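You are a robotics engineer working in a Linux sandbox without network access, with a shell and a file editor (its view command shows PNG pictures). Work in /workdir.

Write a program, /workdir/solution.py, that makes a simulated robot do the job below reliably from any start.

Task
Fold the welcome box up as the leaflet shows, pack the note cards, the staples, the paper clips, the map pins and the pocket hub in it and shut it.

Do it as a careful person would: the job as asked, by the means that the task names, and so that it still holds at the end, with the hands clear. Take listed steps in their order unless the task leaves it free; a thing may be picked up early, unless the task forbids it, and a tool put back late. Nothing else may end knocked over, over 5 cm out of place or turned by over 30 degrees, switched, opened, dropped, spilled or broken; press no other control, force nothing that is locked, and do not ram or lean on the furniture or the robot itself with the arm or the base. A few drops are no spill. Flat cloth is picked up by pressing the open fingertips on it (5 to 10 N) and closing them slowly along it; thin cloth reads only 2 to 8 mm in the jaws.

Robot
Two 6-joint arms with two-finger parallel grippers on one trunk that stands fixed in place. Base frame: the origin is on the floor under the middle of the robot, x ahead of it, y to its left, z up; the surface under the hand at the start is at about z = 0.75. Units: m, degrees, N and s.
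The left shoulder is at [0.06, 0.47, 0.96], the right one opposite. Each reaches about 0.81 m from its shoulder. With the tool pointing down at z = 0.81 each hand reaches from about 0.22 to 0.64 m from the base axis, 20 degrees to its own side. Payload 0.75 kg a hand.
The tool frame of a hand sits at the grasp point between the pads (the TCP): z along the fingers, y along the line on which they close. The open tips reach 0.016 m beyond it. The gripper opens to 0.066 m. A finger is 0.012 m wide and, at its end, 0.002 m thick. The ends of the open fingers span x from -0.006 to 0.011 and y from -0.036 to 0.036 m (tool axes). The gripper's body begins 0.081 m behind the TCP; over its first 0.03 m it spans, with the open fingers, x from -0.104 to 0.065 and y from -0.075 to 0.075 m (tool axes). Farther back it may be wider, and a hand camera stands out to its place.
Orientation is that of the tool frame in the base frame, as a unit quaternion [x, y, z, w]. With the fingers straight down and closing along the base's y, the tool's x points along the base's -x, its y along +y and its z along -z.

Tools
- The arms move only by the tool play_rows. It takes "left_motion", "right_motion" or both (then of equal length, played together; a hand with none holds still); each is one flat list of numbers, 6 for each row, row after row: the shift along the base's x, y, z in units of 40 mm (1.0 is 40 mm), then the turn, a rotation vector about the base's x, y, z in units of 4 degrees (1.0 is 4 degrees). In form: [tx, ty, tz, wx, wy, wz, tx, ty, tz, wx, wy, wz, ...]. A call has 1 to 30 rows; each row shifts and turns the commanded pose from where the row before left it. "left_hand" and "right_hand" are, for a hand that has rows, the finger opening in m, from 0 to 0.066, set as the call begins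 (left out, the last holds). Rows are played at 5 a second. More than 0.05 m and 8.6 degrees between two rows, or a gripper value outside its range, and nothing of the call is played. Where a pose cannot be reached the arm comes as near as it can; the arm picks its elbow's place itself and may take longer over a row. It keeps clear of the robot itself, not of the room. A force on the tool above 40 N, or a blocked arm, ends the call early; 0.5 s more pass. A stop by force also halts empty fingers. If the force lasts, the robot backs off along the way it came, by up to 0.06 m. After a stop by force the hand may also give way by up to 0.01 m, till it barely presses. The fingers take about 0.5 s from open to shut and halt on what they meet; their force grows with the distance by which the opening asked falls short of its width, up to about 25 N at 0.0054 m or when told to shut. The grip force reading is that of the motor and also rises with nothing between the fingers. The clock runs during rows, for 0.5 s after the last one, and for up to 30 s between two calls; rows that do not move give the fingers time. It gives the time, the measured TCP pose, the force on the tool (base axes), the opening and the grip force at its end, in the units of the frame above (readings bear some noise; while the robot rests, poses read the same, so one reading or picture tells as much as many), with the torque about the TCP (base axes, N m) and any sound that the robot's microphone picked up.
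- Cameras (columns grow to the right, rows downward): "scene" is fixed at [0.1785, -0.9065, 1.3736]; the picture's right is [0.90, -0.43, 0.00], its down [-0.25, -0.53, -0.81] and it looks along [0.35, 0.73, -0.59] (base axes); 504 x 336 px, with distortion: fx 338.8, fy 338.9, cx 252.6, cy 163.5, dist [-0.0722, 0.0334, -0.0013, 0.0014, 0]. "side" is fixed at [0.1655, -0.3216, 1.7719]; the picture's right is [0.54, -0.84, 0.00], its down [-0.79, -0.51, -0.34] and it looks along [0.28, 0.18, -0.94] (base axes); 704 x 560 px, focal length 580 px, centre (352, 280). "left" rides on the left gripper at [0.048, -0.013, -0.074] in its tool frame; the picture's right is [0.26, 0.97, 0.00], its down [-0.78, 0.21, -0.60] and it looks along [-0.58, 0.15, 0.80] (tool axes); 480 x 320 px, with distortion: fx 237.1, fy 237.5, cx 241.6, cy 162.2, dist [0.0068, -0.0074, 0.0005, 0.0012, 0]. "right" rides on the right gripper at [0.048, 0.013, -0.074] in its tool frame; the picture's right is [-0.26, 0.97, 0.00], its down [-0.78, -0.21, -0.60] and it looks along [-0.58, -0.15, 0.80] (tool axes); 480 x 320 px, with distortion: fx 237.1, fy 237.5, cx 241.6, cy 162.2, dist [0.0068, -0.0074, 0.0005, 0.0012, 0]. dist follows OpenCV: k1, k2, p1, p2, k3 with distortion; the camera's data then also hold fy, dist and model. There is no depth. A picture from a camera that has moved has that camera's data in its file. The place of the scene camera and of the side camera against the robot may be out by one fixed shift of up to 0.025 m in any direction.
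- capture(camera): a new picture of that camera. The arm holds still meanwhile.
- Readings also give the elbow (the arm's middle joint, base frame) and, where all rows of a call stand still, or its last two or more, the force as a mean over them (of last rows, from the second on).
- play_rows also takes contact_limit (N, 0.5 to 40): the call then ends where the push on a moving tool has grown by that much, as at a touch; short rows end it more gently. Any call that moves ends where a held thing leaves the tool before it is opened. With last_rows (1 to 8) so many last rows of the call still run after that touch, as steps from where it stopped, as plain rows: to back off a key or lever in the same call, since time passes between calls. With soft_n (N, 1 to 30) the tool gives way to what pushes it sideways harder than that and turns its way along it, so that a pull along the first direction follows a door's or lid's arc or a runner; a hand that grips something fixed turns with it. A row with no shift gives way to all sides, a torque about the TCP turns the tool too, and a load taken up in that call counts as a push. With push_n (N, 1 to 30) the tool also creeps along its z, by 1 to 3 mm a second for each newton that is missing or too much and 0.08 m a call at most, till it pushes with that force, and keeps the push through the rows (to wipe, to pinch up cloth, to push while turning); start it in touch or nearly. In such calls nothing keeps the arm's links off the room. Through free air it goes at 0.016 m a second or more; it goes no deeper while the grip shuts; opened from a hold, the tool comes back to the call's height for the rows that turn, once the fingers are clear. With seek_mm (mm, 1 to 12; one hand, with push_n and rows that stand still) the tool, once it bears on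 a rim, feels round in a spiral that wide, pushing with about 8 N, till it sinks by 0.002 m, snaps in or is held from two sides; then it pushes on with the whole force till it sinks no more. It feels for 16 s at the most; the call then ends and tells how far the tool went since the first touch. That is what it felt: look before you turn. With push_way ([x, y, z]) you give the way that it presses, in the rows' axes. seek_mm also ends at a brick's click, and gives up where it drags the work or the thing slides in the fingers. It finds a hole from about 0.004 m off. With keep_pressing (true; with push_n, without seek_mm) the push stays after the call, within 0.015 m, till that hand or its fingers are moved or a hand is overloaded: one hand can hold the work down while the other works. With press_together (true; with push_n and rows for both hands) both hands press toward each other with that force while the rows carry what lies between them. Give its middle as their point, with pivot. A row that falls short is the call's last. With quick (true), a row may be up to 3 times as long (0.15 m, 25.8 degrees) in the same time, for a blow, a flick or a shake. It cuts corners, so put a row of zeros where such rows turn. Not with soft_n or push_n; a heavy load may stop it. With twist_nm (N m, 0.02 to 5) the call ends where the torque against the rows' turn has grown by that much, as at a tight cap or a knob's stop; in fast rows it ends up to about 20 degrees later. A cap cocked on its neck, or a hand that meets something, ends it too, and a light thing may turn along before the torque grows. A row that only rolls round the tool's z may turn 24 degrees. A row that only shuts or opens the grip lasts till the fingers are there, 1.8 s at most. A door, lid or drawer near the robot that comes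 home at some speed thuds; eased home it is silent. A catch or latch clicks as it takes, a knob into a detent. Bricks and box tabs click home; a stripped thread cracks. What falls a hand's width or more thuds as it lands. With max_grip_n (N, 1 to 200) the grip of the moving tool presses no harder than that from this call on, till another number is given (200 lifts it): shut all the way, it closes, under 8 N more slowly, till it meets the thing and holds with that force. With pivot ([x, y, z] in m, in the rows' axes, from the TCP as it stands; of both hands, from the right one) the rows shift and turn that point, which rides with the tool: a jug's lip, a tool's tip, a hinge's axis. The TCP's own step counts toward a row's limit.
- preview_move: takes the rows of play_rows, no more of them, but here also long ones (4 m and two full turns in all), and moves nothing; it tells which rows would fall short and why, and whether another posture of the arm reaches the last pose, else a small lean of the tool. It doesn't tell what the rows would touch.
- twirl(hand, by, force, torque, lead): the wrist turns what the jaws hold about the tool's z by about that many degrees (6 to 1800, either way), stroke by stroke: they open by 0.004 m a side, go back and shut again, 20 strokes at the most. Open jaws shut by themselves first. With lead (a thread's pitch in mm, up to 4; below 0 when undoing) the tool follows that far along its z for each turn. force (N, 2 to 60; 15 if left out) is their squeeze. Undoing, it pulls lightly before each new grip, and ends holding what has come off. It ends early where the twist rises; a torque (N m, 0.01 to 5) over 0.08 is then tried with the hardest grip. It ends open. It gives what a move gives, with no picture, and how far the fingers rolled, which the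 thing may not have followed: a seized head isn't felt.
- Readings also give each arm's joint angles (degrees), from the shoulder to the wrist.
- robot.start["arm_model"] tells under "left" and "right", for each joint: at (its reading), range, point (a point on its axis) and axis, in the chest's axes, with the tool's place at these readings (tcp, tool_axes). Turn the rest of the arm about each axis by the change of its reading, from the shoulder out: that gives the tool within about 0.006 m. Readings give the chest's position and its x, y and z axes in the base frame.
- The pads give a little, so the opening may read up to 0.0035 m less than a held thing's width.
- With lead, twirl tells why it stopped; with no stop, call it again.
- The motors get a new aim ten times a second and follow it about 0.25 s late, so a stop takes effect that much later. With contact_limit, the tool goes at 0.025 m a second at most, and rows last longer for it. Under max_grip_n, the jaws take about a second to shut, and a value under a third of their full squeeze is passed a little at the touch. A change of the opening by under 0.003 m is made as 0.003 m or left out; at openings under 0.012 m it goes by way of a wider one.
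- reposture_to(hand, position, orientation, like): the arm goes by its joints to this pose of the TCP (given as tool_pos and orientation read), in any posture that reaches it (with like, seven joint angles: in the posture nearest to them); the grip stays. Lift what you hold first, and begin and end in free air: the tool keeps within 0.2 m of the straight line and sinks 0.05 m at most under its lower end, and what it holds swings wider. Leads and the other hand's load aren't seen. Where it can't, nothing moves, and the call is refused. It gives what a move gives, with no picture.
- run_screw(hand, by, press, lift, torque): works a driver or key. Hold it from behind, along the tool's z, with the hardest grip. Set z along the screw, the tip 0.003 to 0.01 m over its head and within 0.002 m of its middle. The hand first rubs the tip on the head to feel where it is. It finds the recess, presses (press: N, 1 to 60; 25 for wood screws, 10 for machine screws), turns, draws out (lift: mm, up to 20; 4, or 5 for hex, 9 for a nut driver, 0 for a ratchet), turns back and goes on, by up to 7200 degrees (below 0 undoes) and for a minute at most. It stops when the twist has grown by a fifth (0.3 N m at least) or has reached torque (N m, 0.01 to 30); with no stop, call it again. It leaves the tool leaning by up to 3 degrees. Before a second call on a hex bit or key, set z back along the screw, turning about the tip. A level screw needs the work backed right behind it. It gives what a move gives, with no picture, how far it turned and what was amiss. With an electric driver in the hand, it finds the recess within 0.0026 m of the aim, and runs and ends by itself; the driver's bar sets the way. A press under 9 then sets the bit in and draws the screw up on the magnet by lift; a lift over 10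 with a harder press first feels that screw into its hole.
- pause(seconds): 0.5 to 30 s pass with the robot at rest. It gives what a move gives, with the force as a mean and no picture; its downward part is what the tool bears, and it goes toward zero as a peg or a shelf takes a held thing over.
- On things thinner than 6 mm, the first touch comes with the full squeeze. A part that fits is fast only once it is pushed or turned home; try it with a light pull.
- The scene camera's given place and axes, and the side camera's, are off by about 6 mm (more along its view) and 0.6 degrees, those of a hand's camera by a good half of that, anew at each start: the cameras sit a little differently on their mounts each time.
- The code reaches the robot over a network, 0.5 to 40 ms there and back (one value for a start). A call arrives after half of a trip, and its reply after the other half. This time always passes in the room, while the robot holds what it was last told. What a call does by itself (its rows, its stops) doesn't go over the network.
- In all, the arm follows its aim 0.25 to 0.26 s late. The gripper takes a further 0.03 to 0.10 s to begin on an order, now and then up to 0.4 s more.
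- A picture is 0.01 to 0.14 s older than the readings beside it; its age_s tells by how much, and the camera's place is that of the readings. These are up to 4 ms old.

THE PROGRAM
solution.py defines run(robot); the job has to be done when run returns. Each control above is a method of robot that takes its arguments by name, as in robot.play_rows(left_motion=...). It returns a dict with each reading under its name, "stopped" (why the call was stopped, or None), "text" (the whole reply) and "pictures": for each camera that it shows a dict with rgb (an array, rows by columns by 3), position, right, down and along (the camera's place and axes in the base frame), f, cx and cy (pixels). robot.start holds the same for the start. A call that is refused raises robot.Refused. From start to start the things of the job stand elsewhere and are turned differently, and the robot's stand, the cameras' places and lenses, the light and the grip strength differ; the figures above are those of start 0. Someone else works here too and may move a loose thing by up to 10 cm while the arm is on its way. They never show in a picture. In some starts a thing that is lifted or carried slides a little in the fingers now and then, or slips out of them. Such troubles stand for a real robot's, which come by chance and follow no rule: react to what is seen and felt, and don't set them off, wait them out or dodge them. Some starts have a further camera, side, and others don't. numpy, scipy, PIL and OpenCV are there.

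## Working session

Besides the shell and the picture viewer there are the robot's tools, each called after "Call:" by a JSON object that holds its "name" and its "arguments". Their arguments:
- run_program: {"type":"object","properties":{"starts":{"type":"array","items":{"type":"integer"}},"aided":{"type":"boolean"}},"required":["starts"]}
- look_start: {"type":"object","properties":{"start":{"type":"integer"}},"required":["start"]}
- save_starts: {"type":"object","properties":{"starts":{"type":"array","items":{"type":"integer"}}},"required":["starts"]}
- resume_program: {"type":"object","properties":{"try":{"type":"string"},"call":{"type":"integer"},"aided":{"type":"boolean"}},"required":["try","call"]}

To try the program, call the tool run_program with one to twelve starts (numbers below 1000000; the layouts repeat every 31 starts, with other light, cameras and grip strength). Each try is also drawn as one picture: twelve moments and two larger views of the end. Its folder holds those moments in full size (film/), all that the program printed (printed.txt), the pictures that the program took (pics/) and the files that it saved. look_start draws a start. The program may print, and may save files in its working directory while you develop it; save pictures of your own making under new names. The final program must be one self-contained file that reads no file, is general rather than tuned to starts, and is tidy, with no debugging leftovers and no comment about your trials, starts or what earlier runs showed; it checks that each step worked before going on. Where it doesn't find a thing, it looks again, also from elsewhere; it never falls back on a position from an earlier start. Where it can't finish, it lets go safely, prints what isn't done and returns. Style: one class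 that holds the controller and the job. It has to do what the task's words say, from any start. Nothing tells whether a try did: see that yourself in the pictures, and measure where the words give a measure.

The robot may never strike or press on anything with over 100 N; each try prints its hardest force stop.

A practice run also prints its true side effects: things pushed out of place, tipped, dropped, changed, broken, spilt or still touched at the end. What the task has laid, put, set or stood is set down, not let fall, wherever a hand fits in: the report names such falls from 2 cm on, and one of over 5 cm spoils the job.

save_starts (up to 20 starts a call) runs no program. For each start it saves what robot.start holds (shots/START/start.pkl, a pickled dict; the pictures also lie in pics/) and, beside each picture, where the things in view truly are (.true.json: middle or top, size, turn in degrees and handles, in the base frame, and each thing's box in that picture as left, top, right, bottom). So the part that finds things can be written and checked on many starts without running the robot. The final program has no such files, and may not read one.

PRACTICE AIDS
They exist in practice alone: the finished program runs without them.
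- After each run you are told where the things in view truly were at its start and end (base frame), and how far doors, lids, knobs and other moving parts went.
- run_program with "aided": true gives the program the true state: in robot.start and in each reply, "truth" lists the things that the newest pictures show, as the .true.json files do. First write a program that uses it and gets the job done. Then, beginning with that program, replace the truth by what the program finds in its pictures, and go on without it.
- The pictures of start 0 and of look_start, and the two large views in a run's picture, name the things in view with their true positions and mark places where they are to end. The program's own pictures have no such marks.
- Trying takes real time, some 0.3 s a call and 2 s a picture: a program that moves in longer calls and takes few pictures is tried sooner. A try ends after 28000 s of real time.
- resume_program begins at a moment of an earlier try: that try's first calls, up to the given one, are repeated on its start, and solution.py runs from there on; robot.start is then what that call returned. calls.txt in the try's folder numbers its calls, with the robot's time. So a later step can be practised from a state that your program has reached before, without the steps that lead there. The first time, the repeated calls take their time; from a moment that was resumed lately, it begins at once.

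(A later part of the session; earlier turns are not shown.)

Call:
{"name": "run_program", "arguments": {"starts": [31,66,67,69,71,73,75,76,79,81], "aided": true}}

```text
start 31: the program ran to its end; ended at 2242 s after 1131 calls; force stops 0; side effects: none; picture: runs/112_start31/film.png
truly, at the start (base frame, m): welcome box middle [0.347, -0.19, 0.751], turned 152.0 degrees; note cards middle [0.362, 0.132, 0.763], turned 91.0 degrees; welcome box inside top [0.346, -0.191, 0.753], turned 152.0 degrees; staples middle [0.447, 0.101, 0.762], turned 176.0 degrees; paper clips middle [0.447, 0.167, 0.764], turned -179.0 degrees; map pins middle [0.544, 0.094, 0.764], turned 174.0 degrees; pocket hub middle [0.544, 0.162, 0.762], turned -180.0 degrees; welcome box front wall middle [0.396, -0.096, 0.751], turned to -0.0 degrees (shut 90.0, open 0.0); welcome box wall top middle [0.409, -0.072, 0.751], turned to -0.0 degrees (shut 90.0, open 0.0); welcome box right front ear middle [0.286, -0.036, 0.751], turned to -0.0 degrees (shut 90.0, open 0.0); welcome box right side middle [0.236, -0.131, 0.751], turned to 0.0 degrees (shut 90.0, open 0.0); welcome box inner wall middle [0.422, -0.048, 0.751], turned to -0.0 degrees (shut 90.0, open 0.0); welcome box left front ear middle [0.508, -0.154, 0.751], turned to -0.0 degrees (shut 90.0, open 0.0); welcome box back wall middle [0.297, -0.283, 0.751], turned to -0.0 degrees (shut 90.0, open 0.0); welcome box left side middle [0.458, -0.249, 0.751], turned to 0.0 degrees (shut 90.0, open 0.0); welcome box right back ear middle [0.187, -0.224, 0.751], turned to 0.0 degrees (shut 90.0, open 0.0)
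truly, at the end (base frame, m): welcome box middle [0.332, -0.063, 0.751], turned -175.0 degrees; note cards middle [0.335, -0.08, 0.762], turned 96.0 degrees; welcome box inside top [0.333, -0.065, 0.753], turned -175.0 degrees; paper clips middle [0.382, -0.032, 0.763], turned -86.0 degrees; map pins middle [0.282, -0.1, 0.763], turned 95.0 degrees; pocket hub middle [0.394, -0.097, 0.761], turned 96.0 degrees; welcome box back wall middle [0.34, -0.146, 0.776], turned to 87.5 degrees (shut 90.0, open 0.0); welcome box left back ear middle [0.413, -0.134, 0.775], turned to 91.0 degrees (shut 90.0, open 0.0); goods tray middle [0.461, 0.123, 0.754], turned 88.0 degrees; welcome box lid middle [0.333, -0.07, 0.799], turned to 92.6 degrees (shut 90.0, open 0.0); box leaflet middle [0.717, -0.397, 0.883], turned -94.0 degrees; welcome box right lid wing middle [0.237, -0.076, 0.781], turned to 92.7 degrees (shut 90.0, open 0.0); welcome box right side middle [0.232, -0.073, 0.776], turned to 91.6 degrees (shut 90.0, open 0.0); welcome box left lid wing middle [0.427, -0.058, 0.781], turned to 96.5 degrees (shut 90.0, open 0.0); welcome box left side middle [0.433, -0.054, 0.776], turned to 91.6 degrees (shut 90.0, open 0.0); welcome box wall top middle [0.325, 0.015, 0.8], turned to 90.2 degrees (shut 90.0, open 0.0)
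truly, parts that move: welcome box front wall turns from 90 (shut) to 0 (open) degrees: -0 at the start, -2.6 to 90.6 on the way, 89.4 at the end; welcome box wall top turns from 90 (shut) to 0 (open) degrees: -0 at the start, -0.2 to 98.4 on the way, 90.2 at the end; welcome box right front ear turns from 90 (shut) to 0 (open) degrees: -0 at the start, -34.8 to 146.4 on the way, 89.6 at the end; welcome box right side turns from 90 (shut) to 0 (open) degrees: 0 at the start, 0 to 148.3 on the way, 91.6 at the end; welcome box inner wall turns from 90 (shut) to 0 (open) degrees: -0 at the start, -0.8 to 109.6 on the way, 88.9 at the end; welcome box left front ear turns from 90 (shut) to 0 (open) degrees: -0 at the start, -32.7 to 147.9 on the way, 89.6 at the end; welcome box back wall turns from 90 (shut) to 0 (open) degrees: -0 at the start, -1.1 to 90.6 on the way, 87.5 at the end; welcome box left side turns from 90 (shut) to 0 (open) degrees: 0 at the start, 0 to 147.8 on the way, 91.6 at the end

start 66: the program ran to its end; ended at 2109 s after 1053 calls; force stops 1, the hardest at 45 N; side effects: none; picture: runs/112_start66/film.png
truly, at the start (base frame, m): welcome box middle [0.356, -0.099, 0.751], turned 137.0 degrees; note cards middle [0.5, 0.336, 0.763], turned 58.0 degrees; welcome box inside top [0.355, -0.1, 0.753], turned 137.0 degrees; staples middle [0.554, 0.264, 0.762], turned 143.0 degrees; paper clips middle [0.59, 0.32, 0.764], turned 148.0 degrees; map pins middle [0.632, 0.206, 0.764], turned 141.0 degrees; pocket hub middle [0.669, 0.263, 0.762], turned 147.0 degrees; welcome box front wall middle [0.429, -0.022, 0.751], turned to -0.0 degrees (shut 90.0, open 0.0); welcome box right side middle [0.265, -0.012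, 0.751], turned to 0.0 degrees (shut 90.0, open 0.0); welcome box right front ear middle [0.339, 0.066, 0.751], turned to -0.0 degrees (shut 90.0, open 0.0); welcome box wall top middle [0.448, -0.002, 0.751], turned to -0.0 degrees (shut 90.0, open 0.0); welcome box inner wall middle [0.466, 0.018, 0.751], turned to -0.0 degrees (shut 90.0, open 0.0); welcome box back wall middle [0.284, -0.176, 0.751], turned to -0.0 degrees (shut 90.0, open 0.0); welcome box right back ear middle [0.193, -0.089, 0.751], turned to 0.0 degrees (shut 90.0, open 0.0); welcome box left side middle [0.448, -0.185, 0.751], turned to 0.0 degrees (shut 90.0, open 0.0); welcome box left front ear middle [0.521, -0.107, 0.751], turned to -0.0 degrees (shut 90.0, open 0.0)
truly, at the end (base frame, m): welcome box middle [0.402, -0.014, 0.751], turned -167.0 degrees; note cards middle [0.399, -0.02, 0.762], turned 103.0 degrees; welcome box inside top [0.403, -0.016, 0.753], turned -167.0 degrees; staples middle [0.341, -0.003, 0.761], turned 102.0 degrees; paper clips middle [0.45, 0.026, 0.763], turned 106.0 degrees; map pins middle [0.356, -0.062, 0.763], turned 103.0 degrees; pocket hub middle [0.462, -0.036, 0.761], turned 103.0 degrees; goods tray middle [0.58, 0.28, 0.754], turned 55.0 degrees; welcome box right back ear middle [0.348, -0.107, 0.775], turned to 89.9 degrees (shut 90.0, open 0.0); welcome box back wall middle [0.421, -0.095, 0.776], turned to 87.3 degrees (shut 90.0, open 0.0); welcome box wall top middle [0.385, 0.063, 0.799], turned to 94.1 degrees (shut 90.0, open 0.0); welcome box front wall middle [0.384, 0.066, 0.776], turned to 89.4 degrees (shut 90.0, open 0.0); welcome box left front ear middle [0.455, 0.078, 0.775], turned to 89.6 degrees (shut 90.0, open 0.0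); welcome box inner wall middle [0.386, 0.059, 0.775], turned to 85.0 degrees (shut 90.0, open 0.0); welcome box lid flap middle [0.387, 0.054, 0.784], turned to 88.1 degrees (shut 90.0, open 0.0); welcome box right lid wing middle [0.31, -0.039, 0.783], turned to 93.5 degrees (shut 90.0, open 0.0)
truly, parts that move: welcome box front wall turns from 90 (shut) to 0 (open) degrees: -0 at the start, -1.6 to 90.7 on the way, 89.4 at the end; welcome box right side turns from 90 (shut) to 0 (open) degrees: 0 at the start, 0 to 150.1 on the way, 91.6 at the end; welcome box right front ear turns from 90 (shut) to 0 (open) degrees: -0 at the start, -42.2 to 146.7 on the way, 89.6 at the end; welcome box wall top turns from 90 (shut) to 0 (open) degrees: -0 at the start, -0.2 to 98.5 on the way, 94.1 at the end; welcome box inner wall turns from 90 (shut) to 0 (open) degrees: -0 at the start, -0.9 to 109.2 on the way, 85 at the end; welcome box back wall turns from 90 (shut) to 0 (open) degrees: -0 at the start, -1 to 90.6 on the way, 87.3 at the end; welcome box right back ear turns from 90 (shut) to 0 (open) degrees: 0 at the start, -42.2 to 153.4 on the way, 89.9 at the end; welcome box left side turns from 90 (shut) to 0 (open) degrees: 0 at the start, 0 to 149.2 on the way, 91.5 at the end
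  return _nanquantile_unchecked(

start 67: the program ran to its end; ended at 2069 s after 995 calls; force stops 1, the hardest at 40 N; side effects: none; picture: runs/112_start67/film.png
truly, at the start (base frame, m): welcome box middle [0.359, -0.212, 0.751], turned 160.0 degrees; note cards middle [0.52, 0.068, 0.763], turned -124.0 degrees; welcome box inside top [0.359, -0.213, 0.753], turned 160.0 degrees; staples middle [0.468, 0.143, 0.762], turned -39.0 degrees; paper clips middle [0.43, 0.089, 0.764], turned -34.0 degrees; map pins middle [0.394, 0.205, 0.764], turned -41.0 degrees; pocket hub middle [0.354, 0.15, 0.762], turned -35.0 degrees; welcome box front wall middle [0.396, -0.112, 0.751], turned to -0.0 degrees (shut 90.0, open 0.0); welcome box wall top middle [0.405, -0.087, 0.751], turned to -0.0 degrees (shut 90.0, open 0.0); welcome box left side middle [0.477, -0.255, 0.751], turned to 0.0 degrees (shut 90.0, open 0.0); welcome box inner wall middle [0.414, -0.061, 0.751], turned to -0.0 degrees (shut 90.0, open 0.0); welcome box right side middle [0.241, -0.168, 0.751], turned to 0.0 degrees (shut 90.0, open 0.0); welcome box back wall middle [0.323, -0.311, 0.751], turned to -0.0 degrees (shut 90.0, open 0.0); welcome box left front ear middle [0.514, -0.154, 0.751], turned to -0.0 degrees (shut 90.0, open 0.0); welcome box right front ear middle [0.278, -0.068, 0.751], turned to -0.0 degrees (shut 90.0, open 0.0); goods tray middle [0.442, 0.128, 0.754], turned -127.0 degrees
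truly, at the end (base frame, m): welcome box middle [0.31, -0.068, 0.751], turned 180.0 degrees; note cards middle [0.311, -0.073, 0.762], turned -90.0 degrees; welcome box inside top [0.31, -0.07, 0.753], turned 180.0 degrees; staples middle [0.254, -0.048, 0.761], turned -92.0 degrees; paper clips middle [0.365, -0.04, 0.763], turned -90.0 degrees; map pins middle [0.252, -0.106, 0.763], turned -91.0 degrees; pocket hub middle [0.368, -0.108, 0.761], turned 90.0 degrees; welcome box back wall middle [0.309, -0.151, 0.776], turned to 87.4 degrees (shut 90.0, open 0.0); welcome box left back ear middle [0.383, -0.146, 0.775], turned to 90.4 degrees (shut 90.0, open 0.0); welcome box lid middle [0.31, -0.075, 0.8], turned to 92.3 degrees (shut 90.0, open 0.0); goods tray middle [0.455, 0.116, 0.754], turned -127.0 degrees; box leaflet middle [0.694, -0.293, 0.883], turned -88.0 degrees; welcome box left lid wing middle [0.404, -0.072, 0.782], turned to 96.4 degrees (shut 90.0, open 0.0); welcome box left side middle [0.41, -0.068, 0.776], turned to 91.6 degrees (shut 90.0, open 0.0); welcome box right lid wing middle [0.215, -0.072, 0.782], turned to 96.6 degrees (shut 90.0, open 0.0); welcome box right side middle [0.209, -0.068, 0.776], turned to 91.6 degrees (shut 90.0, open 0.0)
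truly, parts that move: welcome box front wall turns from 90 (shut) to 0 (open) degrees: -0 at the start, -2.7 to 90.7 on the way, 89.4 at the end; welcome box wall top turns from 90 (shut) to 0 (open) degrees: -0 at the start, -0.1 to 98.4 on the way, 89.9 at the end; welcome box left side turns from 90 (shut) to 0 (open) degrees: 0 at the start, 0 to 150.5 on the way, 91.6 at the end; welcome box inner wall turns from 90 (shut) to 0 (open) degrees: -0 at the start, -0.9 to 109.7 on the way, 89.3 at the end; welcome box right side turns from 90 (shut) to 0 (open) degrees: 0 at the start, 0 to 148 on the way, 91.6 at the end; welcome box back wall turns from 90 (shut) to 0 (open) degrees: -0 at the start, -0.6 to 90.6 on the way, 87.4 at the end; welcome box left front ear turns from 90 (shut) to 0 (open) degrees: -0 at the start, -44 to 147.5 on the way, 89.6 at the end; welcome box right front ear turns from 90 (shut) to 0 (open) degrees: -0 at the start, -33.6 to 148.3 on the way, 89.6 at the end

start 69: the program ran to its end; ended at 2359 s after 1134 calls; force stops 1, the hardest at 40 N; side effects: none; picture: runs/112_start69/film.png
truly, at the start (base frame, m): welcome box middle [0.452, -0.203, 0.751], turned 160.0 degrees; note cards middle [0.547, 0.265, 0.763], turned -26.0 degrees; welcome box inside top [0.452, -0.205, 0.753], turned 160.0 degrees; staples middle [0.481, 0.203, 0.762], turned 59.0 degrees; paper clips middle [0.539, 0.173, 0.764], turned 64.0 degrees; map pins middle [0.43, 0.121, 0.764], turned 57.0 degrees; pocket hub middle [0.49, 0.089, 0.762], turned 63.0 degrees; welcome box right side middle [0.334, -0.16, 0.751], turned to 0.0 degrees (shut 90.0, open 0.0); welcome box right front ear middle [0.372, -0.059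, 0.751], turned to -0.0 degrees (shut 90.0, open 0.0); welcome box right back ear middle [0.298, -0.259, 0.751], turned to 0.0 degrees (shut 90.0, open 0.0); welcome box front wall middle [0.489, -0.104, 0.751], turned to -0.0 degrees (shut 90.0, open 0.0); welcome box wall top middle [0.498, -0.078, 0.751], turned to -0.0 degrees (shut 90.0, open 0.0); welcome box inner wall middle [0.508, -0.053, 0.751], turned to -0.0 degrees (shut 90.0, open 0.0); welcome box back wall middle [0.416, -0.303, 0.751], turned to -0.0 degrees (shut 90.0, open 0.0); goods tray middle [0.499, 0.179, 0.754], turned -29.0 degrees; welcome box right lid wing middle [0.271, -0.36, 0.751], turned to 0.0 degrees (shut 90.0, open 0.0)
truly, at the end (base frame, m): welcome box middle [0.355, -0.091, 0.751], turned 175.0 degrees; note cards middle [0.348, -0.102, 0.762], turned -95.0 degrees; welcome box inside top [0.355, -0.093, 0.753], turned 175.0 degrees; staples middle [0.3, -0.062, 0.761], turned 85.0 degrees; paper clips middle [0.406, -0.069, 0.763], turned 85.0 degrees; map pins middle [0.293, -0.126, 0.763], turned 85.0 degrees; pocket hub middle [0.406, -0.133, 0.761], turned 85.0 degrees; welcome box lid middle [0.347, -0.18, 0.863], turned to 54.0 degrees (shut 90.0, open 0.0); welcome box lid flap middle [0.35, -0.143, 0.949], turned to 34.4 degrees (shut 90.0, open 0.0); welcome box left lid wing middle [0.444, -0.169, 0.861], turned to 94.2 degrees (shut 90.0, open 0.0); welcome box right lid wing middle [0.253, -0.153, 0.861], turned to 93.7 degrees (shut 90.0, open 0.0); welcome box back wall middle [0.347, -0.187, 0.771], turned to 52.7 degrees (shut 90.0, open 0.0); welcome box left back ear middle [0.422, -0.175, 0.775], turned to 89.5 degrees (shut 90.0, open 0.0); welcome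 box right back ear middle [0.274, -0.164, 0.775], turned to 89.0 degrees (shut 90.0, open 0.0); goods tray middle [0.5, 0.188, 0.754], turned -29.0 degrees; welcome box left side middle [0.455, -0.099, 0.776], turned to 91.8 degrees (shut 90.0, open 0.0)
truly, parts that move: welcome box right side turns from 90 (shut) to 0 (open) degrees: 0 at the start, 0 to 151.7 on the way, 90.5 at the end; welcome box right front ear turns from 90 (shut) to 0 (open) degrees: -0 at the start, -48.9 to 148 on the way, 87.6 at the end; welcome box right back ear turns from 90 (shut) to 0 (open) degrees: 0 at the start, -48.8 to 153.9 on the way, 89 at the end; welcome box front wall turns from 90 (shut) to 0 (open) degrees: -0 at the start, -3.4 to 90.8 on the way, 41.1 at the end; welcome box wall top turns from 90 (shut) to 0 (open) degrees: -0 at the start, -0.1 to 98.8 on the way, 57.3 at the end; welcome box inner wall turns from 90 (shut) to 0 (open) degrees: -0 at the start, -0 to 109.6 on the way, 63.1 at the end; welcome box back wall turns from 90 (shut) to 0 (open) degrees: -0 at the start, -1.2 to 90.6 on the way, 52.7 at the end; welcome box right lid wing turns from 90 (shut) to 0 (open) degrees: 0 at the start, 0 to 161.7 on the way, 93.7 at the end
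Not done: shutting the lid; the box can't be made out.

start 71: the program ran to its end; ended at 2345 s after 1095 calls; force stops 0; side effects: none; picture: runs/112_start71/film.png
truly, at the start (base frame, m): welcome box middle [0.336, -0.223, 0.751], turned -166.0 degrees; note cards middle [0.459, 0.167, 0.763], turned 36.0 degrees; welcome box inside top [0.336, -0.225, 0.753], turned -166.0 degrees; staples middle [0.483, 0.079, 0.762], turned 121.0 degrees; paper clips middle [0.537, 0.117, 0.764], turned 126.0 degrees; map pins middle [0.532, -0.004, 0.764], turned 119.0 degrees; pocket hub middle [0.588, 0.035, 0.762], turned 125.0 degrees; welcome box front wall middle [0.311, -0.12, 0.751], turned to -0.0 degrees (shut 90.0, open 0.0); welcome box wall top middle [0.305, -0.093, 0.751], turned to -0.0 degrees (shut 90.0, open 0.0); welcome box inner wall middle [0.298, -0.067, 0.751], turned to 0.0 degrees (shut 90.0, open 0.0); goods tray middle [0.513, 0.084, 0.754], turned 33.0 degrees; welcome box left front ear middle [0.433, -0.089, 0.751], turned to -0.0 degrees (shut 90.0, open 0.0); welcome box right front ear middle [0.189, -0.148, 0.751], turned to -0.0 degrees (shut 90.0, open 0.0); welcome box left side middle [0.458, -0.193, 0.751], turned to 0.0 degrees (shut 90.0, open 0.0); welcome box right side middle [0.214, -0.252, 0.751], turned to 0.0 degrees (shut 90.0, open 0.0); welcome box back wall middle [0.361, -0.326, 0.751], turned to -0.0 degrees (shut 90.0, open 0.0)
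truly, at the end (base frame, m): welcome box middle [0.324, -0.137, 0.751], turned -178.0 degrees; note cards middle [0.324, -0.146, 0.762], turned 91.0 degrees; welcome box inside top [0.324, -0.138, 0.753], turned -178.0 degrees; staples middle [0.27, -0.114, 0.761], turned 92.0 degrees; paper clips middle [0.376, -0.106, 0.763], turned 91.0 degrees; map pins middle [0.273, -0.174, 0.763], turned 94.0 degrees; pocket hub middle [0.382, -0.172, 0.761], turned 92.0 degrees; welcome box lid middle [0.327, -0.225, 0.863], turned to 54.5 degrees (shut 90.0, open 0.0); welcome box lid flap middle [0.325, -0.187, 0.948], turned to 34.0 degrees (shut 90.0, open 0.0); welcome box right lid wing middle [0.23, -0.209, 0.86], turned to 94.1 degrees (shut 90.0, open 0.0); welcome box left lid wing middle [0.421, -0.203, 0.86], turned to 94.8 degrees (shut 90.0, open 0.0); welcome box back wall middle [0.327, -0.233, 0.771], turned to 52.8 degrees (shut 90.0, open 0.0); welcome box right back ear middle [0.251, -0.218, 0.776], turned to 88.1 degrees (shut 90.0, open 0.0); welcome box left back ear middle [0.401, -0.213, 0.776], turned to 89.4 degrees (shut 90.0, open 0.0); welcome box right side middle [0.222, -0.14, 0.776], turned to 88.0 degrees (shut 90.0, open 0.0); welcome box left side middle [0.425, -0.134, 0.776], turned to 89.8 degrees (shut 90.0, open 0.0)
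truly, parts that move: welcome box front wall turns from 90 (shut) to 0 (open) degrees: -0 at the start, -2.4 to 90.7 on the way, 40.2 at the end; welcome box wall top turns from 90 (shut) to 0 (open) degrees: -0 at the start, -0.1 to 98.5 on the way, 57.2 at the end; welcome box inner wall turns from 90 (shut) to 0 (open) degrees: 0 at the start, -0.8 to 110 on the way, 62.9 at the end; welcome box left front ear turns from 90 (shut) to 0 (open) degrees: -0 at the start, -42.1 to 148.7 on the way, 88 at the end; welcome box right front ear turns from 90 (shut) to 0 (open) degrees: -0 at the start, -28.9 to 147.5 on the way, 87.4 at the end; welcome box left side turns from 90 (shut) to 0 (open) degrees: 0 at the start, 0 to 150 on the way, 89.8 at the end; welcome box right side turns from 90 (shut) to 0 (open) degrees: 0 at the start, 0 to 147 on the way, 88 at the end; welcome box back wall turns from 90 (shut) to 0 (open) degrees: -0 at the start, -1.5 to 90.7 on the way, 52.8 at the end
  return _nanquantile_unchecked(
Not done: shutting the lid; the box can't be made out.

start 73: the program ran to its end; ended at 1232 s after 550 calls; force stops 0; side effects: kit box flap is still touched; picture: runs/112_start73/film.png
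truly, at the start (base frame, m): welcome box middle [0.484, -0.318, 0.751], turned 31.0 degrees; note cards middle [0.48, 0.163, 0.763], turned 78.0 degrees; welcome box inside top [0.483, -0.317, 0.753], turned 31.0 degrees; staples middle [0.556, 0.113, 0.762], turned 163.0 degrees; paper clips middle [0.571, 0.178, 0.764], turned 168.0 degrees; map pins middle [0.648, 0.084, 0.764], turned 161.0 degrees; pocket hub middle [0.664, 0.15, 0.762], turned 167.0 degrees; welcome box lid middle [0.379, -0.14, 0.751], turned to -0.0 degrees (shut 90.0, open 0.0); welcome box back wall middle [0.43, -0.227, 0.751], turned to -0.0 degrees (shut 90.0, open 0.0); welcome box left lid wing middle [0.278, -0.196, 0.751], turned to 0.0 degrees (shut 90.0, open 0.0); welcome box left back ear middle [0.323, -0.291, 0.751], turned to 0.0 degrees (shut 90.0, open 0.0); welcome box lid flap middle [0.331, -0.058, 0.751], turned to 0.0 degrees (shut 90.0, open 0.0); welcome box right lid wing middle [0.477, -0.079, 0.751], turned to 0.0 degrees (shut 90.0, open 0.0); welcome box right back ear middle [0.539, -0.164, 0.751], turned to 0.0 degrees (shut 90.0, open 0.0); welcome box left side middle [0.376, -0.382, 0.751], turned to 0.0 degrees (shut 90.0, open 0.0); welcome box right side middle [0.592, -0.254, 0.751], turned to 0.0 degrees (shut 90.0, open 0.0)
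truly, at the end (base frame, m): welcome box middle [0.345, -0.229, 0.752], turned 26.0 degrees; note cards middle [0.48, 0.163, 0.763], turned 78.0 degrees; welcome box inside top [0.344, -0.228, 0.753], turned 26.0 degrees; staples middle [0.556, 0.113, 0.762], turned 163.0 degrees; paper clips middle [0.571, 0.178, 0.764], turned 168.0 degrees; map pins middle [0.648, 0.084, 0.764], turned 161.0 degrees; pocket hub middle [0.664, 0.15, 0.762], turned 167.0 degrees; welcome box left front ear middle [0.315, -0.333, 0.776], turned to 87.0 degrees (shut 90.0, open 0.0); welcome box inner wall middle [0.414, -0.369, 0.768], turned to 0.4 degrees (shut 90.0, open 0.0); welcome box wall top middle [0.404, -0.348, 0.755], turned to 29.3 degrees (shut 90.0, open 0.0); welcome box front wall middle [0.392, -0.324, 0.752], turned to 1.0 degrees (shut 90.0, open 0.0); welcome box left side middle [0.254, -0.274, 0.776], turned to 89.5 degrees (shut 90.0, open 0.0); welcome box right front ear middle [0.445, -0.269, 0.775], turned to 87.0 degrees (shut 90.0, open 0.0); welcome box left back ear middle [0.244, -0.192, 0.776], turned to 90.4 degrees (shut 90.0, open 0.0); welcome box right side middle [0.436, -0.185, 0.776], turned to 91.3 degrees (shut 90.0, open 0.0); welcome box right back ear middle [0.377, -0.127, 0.775], turned to 90.9 degrees (shut 90.0, open 0.0)
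truly, parts that move: welcome box lid turns from 90 (shut) to 0 (open) degrees: -0 at the start, -2.2 to 1.8 on the way, -2.1 at the end; welcome box back wall turns from 90 (shut) to 0 (open) degrees: -0 at the start, -2.3 to 26.4 on the way, 6.5 at the end; welcome box left lid wing turns from 90 (shut) to 0 (open) degrees: 0 at the start, 0 to 0.1 on the way, 0.1 at the end; welcome box left back ear turns from 90 (shut) to 0 (open) degrees: 0 at the start, -40.9 to 153.4 on the way, 90.4 at the end; welcome box lid flap turns from 90 (shut) to 0 (open) degrees: 0 at the start, 0 to 0.6 on the way, 0.6 at the end; welcome box right lid wing turns from 90 (shut) to 0 (open) degrees: 0 at the start, 0 to 0.1 on the way, 0.1 at the end; welcome box right back ear turns from 90 (shut) to 0 (open) degrees: 0 at the start, -57.5 to 154.5 on the way, 90.9 at the end; welcome box left side turns from 90 (shut) to 0 (open) degrees: 0 at the start, 0 to 149.7 on the way, 89.5 at the end
Not done: locking the front wall, raising the back wall, packing the map pins, packing the staples, packing the paper clips, packing the note cards, packing the pocket hub, shutting the lid; the front wall didn't stay up.

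start 75: the program ran to its end; ended at 1906 s after 914 calls; force stops 0; side effects: none; picture: runs/112_start75/film.png
truly, at the start (base frame, m): welcome box middle [0.406, -0.247, 0.751], turned -177.0 degrees; note cards middle [0.486, 0.177, 0.763], turned 30.0 degrees; welcome box inside top [0.407, -0.249, 0.753], turned -177.0 degrees; staples middle [0.5, 0.088, 0.762], turned 115.0 degrees; paper clips middle [0.558, 0.12, 0.764], turned 120.0 degrees; map pins middle [0.54, 0.0, 0.764], turned 113.0 degrees; pocket hub middle [0.6, 0.033, 0.762], turned 119.0 degrees; welcome box right front ear middle [0.275, -0.147, 0.751], turned to -0.0 degrees (shut 90.0, open 0.0); welcome box front wall middle [0.401, -0.141, 0.751], turned to -0.0 degrees (shut 90.0, open 0.0); welcome box wall top middle [0.399, -0.114, 0.751], turned to -0.0 degrees (shut 90.0, open 0.0); welcome box inner wall middle [0.398, -0.087, 0.751], turned to -0.0 degrees (shut 90.0, open 0.0); welcome box right side middle [0.281, -0.254, 0.751], turned to 0.0 degrees (shut 90.0, open 0.0); goods tray middle [0.53, 0.09, 0.754], turned 27.0 degrees; welcome box left front ear middle [0.526, -0.133, 0.751], turned to -0.0 degrees (shut 90.0, open 0.0); welcome box right back ear middle [0.287, -0.359, 0.751], turned to 0.0 degrees (shut 90.0, open 0.0); welcome box back wall middle [0.412, -0.353, 0.751], turned to -0.0 degrees (shut 90.0, open 0.0)
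truly, at the end (base frame, m): welcome box middle [0.374, -0.086, 0.751], turned -168.0 degrees; note cards middle [0.374, -0.093, 0.762], turned -78.0 degrees; welcome box inside top [0.375, -0.088, 0.753], turned -168.0 degrees; staples middle [0.315, -0.074, 0.761], turned 101.0 degrees; paper clips middle [0.42, -0.046, 0.763], turned 100.0 degrees; map pins middle [0.328, -0.132, 0.763], turned 100.0 degrees; pocket hub middle [0.437, -0.105, 0.761], turned 105.0 degrees; welcome box back wall middle [0.391, -0.167, 0.776], turned to 87.4 degrees (shut 90.0, open 0.0); welcome box left back ear middle [0.463, -0.148, 0.775], turned to 90.7 degrees (shut 90.0, open 0.0); welcome box right lid wing middle [0.282, -0.11, 0.782], turned to 96.5 degrees (shut 90.0, open 0.0); welcome box right side middle [0.276, -0.107, 0.776], turned to 91.6 degrees (shut 90.0, open 0.0); welcome box lid middle [0.376, -0.093, 0.8], turned to 92.1 degrees (shut 90.0, open 0.0); box leaflet middle [0.711, -0.434, 0.883], turned -103.0 degrees; welcome box left lid wing middle [0.468, -0.071, 0.782], turned to 95.2 degrees (shut 90.0, open 0.0); welcome box left side middle [0.473, -0.066, 0.776], turned to 91.5 degrees (shut 90.0, open 0.0); welcome box right front ear middle [0.288, -0.024, 0.775], turned to 89.6 degrees (shut 90.0, open 0.0)
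truly, parts that move: welcome box right front ear turns from 90 (shut) to 0 (open) degrees: -0 at the start, -65 to 147.1 on the way, 89.6 at the end; welcome box front wall turns from 90 (shut) to 0 (open) degrees: -0 at the start, -3.5 to 90.9 on the way, 89.4 at the end; welcome box wall top turns from 90 (shut) to 0 (open) degrees: -0 at the start, -0.1 to 98.4 on the way, 93.7 at the end; welcome box inner wall turns from 90 (shut) to 0 (open) degrees: -0 at the start, -1.1 to 109.8 on the way, 85.4 at the end; welcome box right side turns from 90 (shut) to 0 (open) degrees: 0 at the start, 0 to 156.5 on the way, 91.6 at the end; welcome box left front ear turns from 90 (shut) to 0 (open) degrees: -0 at the start, -38.5 to 148 on the way, 89.6 at the end; welcome box right back ear turns from 90 (shut) to 0 (open) degrees: 0 at the start, -65 to 151.1 on the way, 89.6 at the end; welcome box back wall turns from 90 (shut) to 0 (open) degrees: -0 at the start, -1.1 to 90.6 on the way, 87.4 at the end

start 76: the program ran to its end; ended at 2064 s after 1020 calls; force stops 1, the hardest at 42 N; side effects: none; picture: runs/112_start76/film.png
truly, at the start (base frame, m): welcome box middle [0.388, -0.194, 0.751], turned 155.0 degrees; note cards middle [0.56, 0.324, 0.763], turned 20.0 degrees; welcome box inside top [0.388, -0.196, 0.753], turned 155.0 degrees; staples middle [0.558, 0.233, 0.762], turned 105.0 degrees; paper clips middle [0.621, 0.254, 0.764], turned 110.0 degrees; map pins middle [0.583, 0.139, 0.764], turned 103.0 degrees; pocket hub middle [0.647, 0.161, 0.762], turned 109.0 degrees; welcome box right front ear middle [0.319, -0.044, 0.751], turned to -0.0 degrees (shut 90.0, open 0.0); welcome box right side middle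 [0.274, -0.142, 0.751], turned to 0.0 degrees (shut 90.0, open 0.0); welcome box front wall middle [0.433, -0.098, 0.751], turned to -0.0 degrees (shut 90.0, open 0.0); welcome box wall top middle [0.444, -0.073, 0.751], turned to -0.0 degrees (shut 90.0, open 0.0); welcome box inner wall middle [0.455, -0.049, 0.751], turned to -0.0 degrees (shut 90.0, open 0.0); welcome box right back ear middle [0.23, -0.237, 0.751], turned to 0.0 degrees (shut 90.0, open 0.0); goods tray middle [0.589, 0.23, 0.754], turned 17.0 degrees; welcome box back wall middle [0.344, -0.29, 0.751], turned to -0.0 degrees (shut 90.0, open 0.0); welcome box left front ear middle [0.547, -0.149, 0.751], turned to -0.0 degrees (shut 90.0, open 0.0)
truly, at the end (base frame, m): welcome box middle [0.436, 0.0, 0.751], turned -177.0 degrees; note cards middle [0.433, -0.01, 0.762], turned -88.0 degrees; staples middle [0.378, 0.016, 0.761], turned 92.0 degrees; paper clips middle [0.486, 0.03, 0.763], turned 90.0 degrees; map pins middle [0.382, -0.043, 0.763], turned 94.0 degrees; pocket hub middle [0.493, -0.037, 0.761], turned 92.0 degrees; goods tray middle [0.584, 0.236, 0.754], turned 18.0 degrees; welcome box wall top middle [0.432, 0.079, 0.799], turned to 91.0 degrees (shut 90.0, open 0.0); welcome box back wall middle [0.44, -0.083, 0.776], turned to 87.3 degrees (shut 90.0, open 0.0); welcome box front wall middle [0.431, 0.082, 0.776], turned to 89.4 degrees (shut 90.0, open 0.0); welcome box inner wall middle [0.432, 0.075, 0.776], turned to 88.1 degrees (shut 90.0, open 0.0); welcome box lid flap middle [0.432, 0.07, 0.783], turned to 88.0 degrees (shut 90.0, open 0.0); box leaflet middle [0.715, -0.298, 0.883], turned -94.0 degrees; welcome box left front ear middle [0.503, 0.082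, 0.775], turned to 89.6 degrees (shut 90.0, open 0.0); welcome box left back ear middle [0.513, -0.074, 0.775], turned to 90.2 degrees (shut 90.0, open 0.0)
truly, parts that move: welcome box right front ear turns from 90 (shut) to 0 (open) degrees: -0 at the start, -72.1 to 146.6 on the way, 89.6 at the end; welcome box right side turns from 90 (shut) to 0 (open) degrees: 0 at the start, 0 to 158.8 on the way, 91.4 at the end; welcome box front wall turns from 90 (shut) to 0 (open) degrees: -0 at the start, -5.5 to 90.7 on the way, 89.4 at the end; welcome box wall top turns from 90 (shut) to 0 (open) degrees: -0 at the start, -0.2 to 98.5 on the way, 91 at the end; welcome box inner wall turns from 90 (shut) to 0 (open) degrees: -0 at the start, -1 to 109.8 on the way, 88.1 at the end; welcome box right back ear turns from 90 (shut) to 0 (open) degrees: 0 at the start, -72.1 to 154.5 on the way, 90.2 at the end; welcome box back wall turns from 90 (shut) to 0 (open) degrees: -0 at the start, -2.2 to 90.6 on the way, 87.3 at the end; welcome box left front ear turns from 90 (shut) to 0 (open) degrees: -0 at the start, -48.3 to 145.2 on the way, 89.6 at the end
  return _nanquantile_unchecked(

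start 79: the program ran to its end; ended at 963 s after 449 calls; force stops 0; side effects: kit box on the floor; picture: runs/112_start79/film.png
truly, at the start (base frame, m): welcome box middle [0.42, -0.274, 0.751], turned -8.0 degrees; note cards middle [0.579, 0.179, 0.763], turned -97.0 degrees; welcome box inside top [0.42, -0.272, 0.753], turned -8.0 degrees; staples middle [0.499, 0.221, 0.762], turned -12.0 degrees; paper clips middle [0.49, 0.156, 0.764], turned -7.0 degrees; map pins middle [0.404, 0.241, 0.764], turned -14.0 degrees; pocket hub middle [0.395, 0.174, 0.762], turned -8.0 degrees; goods tray middle [0.483, 0.196, 0.754], turned -100.0 degrees; welcome box lid flap middle [0.462, 0.025, 0.751], turned to 0.0 degrees (shut 90.0, open 0.0); welcome box left back ear middle [0.31, -0.152, 0.751], turned to 0.0 degrees (shut 90.0, open 0.0); welcome box left lid wing middle [0.334, -0.051, 0.751], turned to 0.0 degrees (shut 90.0, open 0.0); welcome box lid middle [0.448, -0.07, 0.751], turned to 0.0 degrees (shut 90.0, open 0.0); welcome box left side middle [0.295, -0.256, 0.751], turned to 0.0 degrees (shut 90.0, open 0.0); welcome box back wall middle [0.434, -0.169, 0.751], turned to -0.0 degrees (shut 90.0, open 0.0); welcome box right lid wing middle [0.563, -0.083, 0.751], turned to 0.0 degrees (shut 90.0, open 0.0); welcome box left front ear middle [0.28, -0.363, 0.751], turned to -0.0 degrees (shut 90.0, open 0.0)
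truly, at the end (base frame, m): welcome box middle [0.428, -0.101, 0.002], turned -40.0 degrees; note cards middle [0.579, 0.179, 0.763], turned -97.0 degrees; staples middle [0.499, 0.221, 0.762], turned -12.0 degrees; paper clips middle [0.49, 0.156, 0.764], turned -7.0 degrees; map pins middle [0.404, 0.241, 0.764], turned -14.0 degrees; pocket hub middle [0.395, 0.174, 0.762], turned -8.0 degrees; goods tray middle [0.483, 0.196, 0.754], turned -100.0 degrees
truly, parts that move: welcome box lid flap turns from 90 (shut) to 0 (open) degrees: 0 at the start, 0 to 0.4 on the way, 0.1 at the end; welcome box left back ear turns from 90 (shut) to 0 (open) degrees: 0 at the start, -44 to 154.2 on the way, 91 at the end; welcome box left lid wing turns from 90 (shut) to 0 (open) degrees: 0 at the start, 0 to 0 on the way, 0 at the end; welcome box lid turns from 90 (shut) to 0 (open) degrees: 0 at the start, -0.7 to 2.3 on the way, -0.7 at the end; welcome box left side turns from 90 (shut) to 0 (open) degrees: 0 at the start, 0 to 150.5 on the way, 88.4 at the end; welcome box back wall turns from 90 (shut) to 0 (open) degrees: -0 at the start, -2.8 to 1.6 on the way, -0.2 at the end; welcome box right lid wing turns from 90 (shut) to 0 (open) degrees: 0 at the start, 0 to 0.1 on the way, 0.1 at the end; welcome box left front ear turns from 90 (shut) to 0 (open) degrees: -0 at the start, -44 to 2 on the way, -5.7 at the end
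Not done: turning the ears in, locking the front wall, raising the back wall, packing the map pins, packing the staples, packing the paper clips, packing the note cards, packing the pocket hub, shutting the lid; the box can't be made out.

start 81: the program ran to its end; ended at 2274 s after 1120 calls; force stops 1, the hardest at 56 N; side effects: none; picture: runs/112_start81/film.png
truly, at the start (base frame, m): welcome box middle [0.393, -0.211, 0.751], turned -173.0 degrees; note cards middle [0.71, 0.206, 0.763], turned -55.0 degrees; welcome box inside top [0.393, -0.212, 0.753], turned -173.0 degrees; staples middle [0.622, 0.185, 0.762], turned 30.0 degrees; paper clips middle [0.658, 0.13, 0.764], turned 35.0 degrees; map pins middle [0.537, 0.138, 0.764], turned 28.0 degrees; pocket hub middle [0.574, 0.081, 0.762], turned 34.0 degrees; welcome box front wall middle [0.381, -0.105, 0.751], turned to -0.0 degrees (shut 90.0, open 0.0); welcome box right front ear middle [0.256, -0.118, 0.751], turned to -0.0 degrees (shut 90.0, open 0.0); welcome box wall top middle [0.377, -0.078, 0.751], turned to -0.0 degrees (shut 90.0, open 0.0); welcome box right side middle [0.268, -0.225, 0.751], turned to 0.0 degrees (shut 90.0, open 0.0); welcome box inner wall middle [0.374, -0.052, 0.751], turned to -0.0 degrees (shut 90.0, open 0.0); welcome box left front ear middle [0.505, -0.089, 0.751], turned to -0.0 degrees (shut 90.0, open 0.0); welcome box back wall middle [0.405, -0.316, 0.751], turned to -0.0 degrees (shut 90.0, open 0.0); welcome box right back ear middle [0.28, -0.33, 0.751], turned to 0.0 degrees (shut 90.0, open 0.0); welcome box left side middle [0.518, -0.196, 0.751], turned to 0.0 degrees (shut 90.0, open 0.0)
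truly, at the end (base frame, m): welcome box middle [0.42, -0.247, 0.751], turned -170.0 degrees; note cards middle [0.419, -0.255, 0.762], turned -81.0 degrees; welcome box inside top [0.42, -0.249, 0.753], turned -170.0 degrees; staples middle [0.363, -0.202, 0.764], turned -91.0 degrees; paper clips middle [0.454, -0.184, 0.765], turned -70.0 degrees; map pins middle [0.368, -0.259, 0.763], turned -92.0 degrees; pocket hub middle [0.482, -0.233, 0.761], turned -68.0 degrees; welcome box right lid wing middle [0.342, -0.34, 0.84], turned to 103.7 degrees (shut 90.0, open 0.0); welcome box lid flap middle [0.429, -0.301, 0.93], turned to 16.3 degrees (shut 90.0, open 0.0); welcome box lid middle [0.436, -0.341, 0.844], turned to 85.3 degrees (shut 90.0, open 0.0); welcome box right back ear middle [0.352, -0.331, 0.781], turned to 104.1 degrees (shut 90.0, open 0.0); welcome box back wall middle [0.437, -0.349, 0.762], turned to 26.6 degrees (shut 90.0, open 0.0); welcome box right side middle [0.314, -0.265, 0.775], turned to 76.6 degrees (shut 90.0, open 0.0); welcome box left lid wing middle [0.525, -0.308, 0.84], turned to 101.4 degrees (shut 90.0, open 0.0); welcome box left back ear middle [0.513, -0.302, 0.781], turned to 106.0 degrees (shut 90.0, open 0.0); welcome box right front ear middle [0.326, -0.175, 0.781], turned to 72.0 degrees (shut 90.0, open 0.0)
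truly, parts that move: welcome box front wall turns from 90 (shut) to 0 (open) degrees: -0 at the start, -4.6 to 90.7 on the way, 39 at the end; welcome box right front ear turns from 90 (shut) to 0 (open) degrees: -0 at the start, -27.9 to 148.2 on the way, 72 at the end; welcome box wall top turns from 90 (shut) to 0 (open) degrees: -0 at the start, -0.1 to 98.5 on the way, 50.3 at the end; welcome box right side turns from 90 (shut) to 0 (open) degrees: 0 at the start, 0 to 146.4 on the way, 76.6 at the end; welcome box inner wall turns from 90 (shut) to 0 (open) degrees: -0 at the start, -1 to 110 on the way, 56.6 at the end; welcome box left front ear turns from 90 (shut) to 0 (open) degrees: -0 at the start, -38.3 to 147.3 on the way, 76.8 at the end; welcome box back wall turns from 90 (shut) to 0 (open) degrees: -0 at the start, -1.3 to 90.6 on the way, 26.6 at the end; welcome box right back ear turns from 90 (shut) to 0 (open) degrees: 0 at the start, -27.9 to 154.1 on the way, 104.1 at the end
```

```bash
cd /workdir; ./oo 112
```

```text
== 112_start31 ls:5,29,61,84,87 rs:14,39,65,86,88 lbe:93 rbe:92 lfe:86 rfe:85 wt:13,20 [clicks 2] llw:9,38,69,97 rlw:4,4,5,23,50,75,35,52,92 lf:2,24,59 [1033  note cards slipped pack/pack/carry] [lid 92 1.0 0.32] [END @ 0.332 -0.063 185 wt=90 rs=92 bw=88 ls=92 llw=96 l=93 lbe=91 rlw=93 clicks 2] [real 4986 cpu 158 sim 2241.9 calls 1131] unsure 7
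== 112_start66 ls:24,47,67,84,87 rs:0,2,27,50,68,86,89 lbe:92 rbe:92 lfe:86 rfe:86 wt:10,20 [clicks 2] [591 STOP row 10 (right hand): 45 N] [591   fold/stroke] llw:39,68,96 (701 rlw+6) rlw:13,42,70,95 lf:2,31,56 [949  note cards can't be found pack/pack/seek] [lid 90 0.99 0.3] [END @ 0.402 -0.014 193 fw=89 wt=94 iw=85 bw=87 rbe=90 lfe=90 lf=88 rlw=94 clicks 2] [real 4844 cpu 141 sim 2109.4 calls 1053] unsure 1
== 112_start67 ls:27,49,69,86,89 rs:26,53 [233 STOP ght hand): 40 N] [233 NOTE stopped (right hand) : the force on the tool passed its limit at 40 N (the readings are from after the stop); the] rs:78,88 lbe:93 rbe:93 lfe:86 rfe:87 wt:13,21 [clicks 2] llw:35,67,97 rlw:24,45,72,96 lf:2,17,52 [899  note cards slipped pack/pack/carry] [lid 91 0.99 0.32] [END @ 0.31 -0.068 180 ls=92 rs=92 bw=87 lbe=90 l=92 llw=96 rlw=97 clicks 2] [real 4745 cpu 138 sim 2068.8 calls 995] unsure 4
== 112_start69 ls:14,34,62,77,86,93 rs:2,28,58,83,90 lbe:92 rbe:92 [373 STOP row 7 (left hand): 40 N] [373   fold_ear/hold_down/travel/play] lfe:87 rfe:87 wt:9,19 (551 wt+8 iw-7) [clicks 0] (560 wt+20 iw-18) [clicks 0] (569 wt+20 iw-17) [clicks 0] (578 wt+20 iw-17) (587 wt+20 iw-16) (615 fw+38 wt+35 iw+27) llw:13 (644 fw+38 wt+35 iw+27) llw:45,70,94 [707  box can't be made out fold/arrange/shift_box/shift_box/look/look/sight] (711 fw+38 wt+35 iw+27) (731 fw+38 wt+35 iw+27) rlw:3 (755 fw+39 wt+35 iw+27) rlw:41 (781 fw+39 wt+35 iw+27) rlw:67 (802 fw+39 wt+35 iw+27) (802 fw+39 wt+35 iw+27) rlw:94 (829 fw+39 wt+35 iw+27) lf:8 (856 fw+39 wt+35 iw+27) lf:32 (878 fw+39 wt+35 iw+27) lf:56 (901 fw+46 wt+33 iw+27) (936 iw+27) (953 fw+49 wt+33 iw+27) (976 fw+49 wt+33 iw+27) (992 iw+27) (1014 fw+49 wt+33 iw+27) (1033 fw+49 wt+33 iw+27) (1033 fw+49 wt+33 iw+27) (1058 fw+49 wt+33 iw+27) [lid 95 0.11 0.31] [1101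  lid sprang open again shut] [1111  box can't be made out look/look/sight] [1121  box can't be made out look/look/sight] [1131  box can't be made out look/look/sight] [1131 NOT DONE the box can't be made out persist/look/look/sight] [END @ 0.355 -0.091 175 rbe=89 bw=53 rlw=94 ls=92 l=54 lf=34 llw=94 lbe=90 clicks 0] [real 5081 cpu 242 sim 2359.1 calls 1134] unsure 61
== 112_start71 ls:1,16,43,65,85,89 rs:2,3,26,51,70,87 lbe:92 rbe:92 lfe:87 rfe:86 wt:13,21 (573 wt+8 iw-7) [clicks 0] (582 wt+20 iw-18) [clicks 0] (591 wt+20 iw-17) [clicks 0] (600 wt+20 iw-16) (609 wt+20 iw-16) (634 fw+38 wt+35 iw+27) llw:7 (659 fw+38 wt+35 iw+27) llw:45 (683 fw+38 wt+35 iw+27) llw:70 (704 fw+38 wt+35 iw+27) llw:95 (718 fw+38 wt+35 iw+27) (739 fw+38 wt+35 iw+27) rlw:5 (762 fw+38 wt+35 iw+27) rlw:33 (784 fw+38 wt+35 iw+27) rlw:54,94 (832 fw+39 wt+35 iw+28) lf:38 (854 fw+39 wt+35 iw+28) lf:60 (866 fw+39 wt+35 iw+28) (866 fw+39 wt+35 iw+28) (890 fw+45 wt+33 iw+28) (902 fw+45 wt+33 iw+28) (902 fw+45 wt+33 iw+28) (942 fw+49 wt+33 iw+27) (957 fw+49 wt+33 iw+27) (957 fw+49 wt+33 iw+27) (971 fw+49 wt+33 iw+27) (971 fw+49 wt+33 iw+27) (985 fw+49 wt+33 iw+27) (985 fw+49 wt+33 iw+27) (1001 fw+48 wt+33 iw+27 -0.2,-5.7mm) (1019 fw+48 wt+33 iw+27) (1019 fw+48 wt+33 iw+27) [lid 47 -0.18 0.31] [1062  lid sprang open again shut] [1073  box can't be made out look/look/sight] [1083  box can't be made out look/look/sight] [1093  box can't be made out look/look/sight] [1093 NOT DONE the box can't be made out persist/look/look/sight] [END @ 0.324 -0.137 182 ls=90 rs=88 bw=53 lbe=89 l=54 rlw=94 rbe=88 lf=34 llw=95 clicks 0] [real 5109 cpu 229 sim 2345.4 calls 1095] unsure 38
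== 112_start73 ls:26,54,85,89 rs:24,55,86,90 lbe:92 rbe:93 lfe:86 rfe:86 wt:15 [420  front wall didn't stay up raise_front] [454  front wall didn't stay up raise_front] [488  front wall didn't stay up raise_front] (520 bw-6) (520 bw-6) wt:20 (548 wt-10 bw-6) [548  front wall didn't stay up raise_front] [548 NOT DONE the front wall didn't stay up build_front/persist/raise_front] [END @ 0.345 -0.229 26 lbe=90 rbe=91 ls=90 rs=91 lfe=87 wt=29 rfe=87 clicks 0] [real 2993 cpu 154 sim 1232.2 calls 550] unsure 20
== 112_start75 rs:22,55,86,92 ls:18,47,68,87 lbe:92 [289 NOTE right hand out of reach, approached as far as the arm can : row 3 (row 3: the arm would meet the robot's body; short by 0] [289   fold_ear] [293 NOTE right hand out of reach, approached as far as the arm can : row 1 (row 1: the arm would meet the robot's body; short by 0] rbe:90 lfe:86 rfe:86 wt:15 [clicks 2] llw:15,49,73,96 rlw:4,27,59,96 lf:30,58 (737 -1.1,-5.4mm) [lid 92 0.99 0.3] [END @ 0.374 -0.086 192 rs=92 rbe=90 bw=87 ls=92 rlw=96 l=92 llw=95 lbe=91 clicks 2] [real 4269 cpu 125 sim 1905.8 calls 914] unsure 2
== 112_start76 [61 STOP ght hand): 42 N] [61 NOTE stopped (right hand) : the force on the tool passed its limit at 42 N (the readings are from after the stop); the] ls:19,39,64,84,90 rs:7,32,58,84,86,93 lbe:93 rbe:92 lfe:84 rfe:84 wt:14 [clicks 2] llw:7,37,65,94 (682 rlw+9) rlw:16,42,68,95 lf:1,8,40,56 [937  note cards slipped pack/pack/carry] [lid 90 0.99 0.29] [END @ 0.436 0.0 183 fw=89 wt=91 iw=88 bw=87 lfe=90 lf=88 lbe=90 clicks 2] [real 4729 cpu 138 sim 2064.1 calls 1020] unsure 1
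== 112_start79 ls:0,25,54,77,88 rs:1,5,30,61,81,86,93 lbe:91 (358 rbe+17) (368 rbe+17) (387 rs+7) (387 rs+7) rbe:86 [393 NOTE heard : thud, thud] [413  box can't be made out fold_ear/look/look/sight] [426  box can't be made out look/look/sight] [437  box can't be made out look/look/sight] [447  box can't be made out look/look/sight] [447 NOT DONE the box can't be made out turn_ears/persist/look/look/sight] [END @ 0.428 -0.101 320 clicks 0] [real 2296 cpu 130 sim 962.7 calls 449] unsure 28
== 112_start81 rs:1,2,10,39,64,88 ls:29,54 [253 STOP ght hand): 56 N] [253 NOTE stopped (right hand) : the force on the tool passed its limit at 56 N (the readings are from after the stop); the] ls:78,87 lbe:92 rbe:91 lfe:86 rfe:86 wt:12,21 (498 wt+8 iw-7) [clicks 0] (507 wt+20 iw-18) [clicks 0] (516 wt+20 iw-17) [clicks 0] (525 wt+20 iw-16) (534 wt+20 iw-16) (560 fw+38 wt+36 iw+27) llw:22,58,94 (623 fw+38 wt+36 iw+27) (644 fw+39 wt+36 iw+27) rlw:10 (667 fw+39 wt+36 iw+27) rlw:34 (693 fw+39 wt+36 iw+27) rlw:65 (714 fw+39 wt+36 iw+27) rlw:96 (734 fw+39 wt+36 iw+27) lf:6 (760 fw+39 wt+36 iw+27) lf:39,58 (810 fw+39 wt+33 iw+27) [810  lid sank back onto the table lift_lid] (812 fw+39 wt+33 iw+27) (837 fw+42 wt+33 iw+28) (853 iw+28) (899 fw+43 wt+35 iw+29) (899 fw+43 wt+35 iw+29) (915 fw+43 wt+35 iw+29) (915 fw+43 wt+35 iw+29) (945 fw+43 wt+35 iw+29) (945 fw+43 wt+35 iw+29) (961 fw+40 wt+33 iw+27) (961 fw+40 wt+33 iw+27) [993  box can't be made out pack/pack/packing_way/arrange/shift_box/shift_box/look/look/sight] [1003  box can't be made out look/look/sight] (1009 iw+28) (1026 fw+40 wt+35 iw+28) [lid 46 0.37 0.31] [1069  lid sprang open again shut] (1079 iw+27 2.3,5.5mm) [lid 103 0.7 0.3] [END @ 0.42 -0.247 190 rfe=72 rs=77 bw=27 rbe=104 rlw=104 l=85 lf=16 llw=101 lbe=106 clicks 0] [real 5057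 cpu 212 sim 2274.0 calls 1120] unsure 42
```

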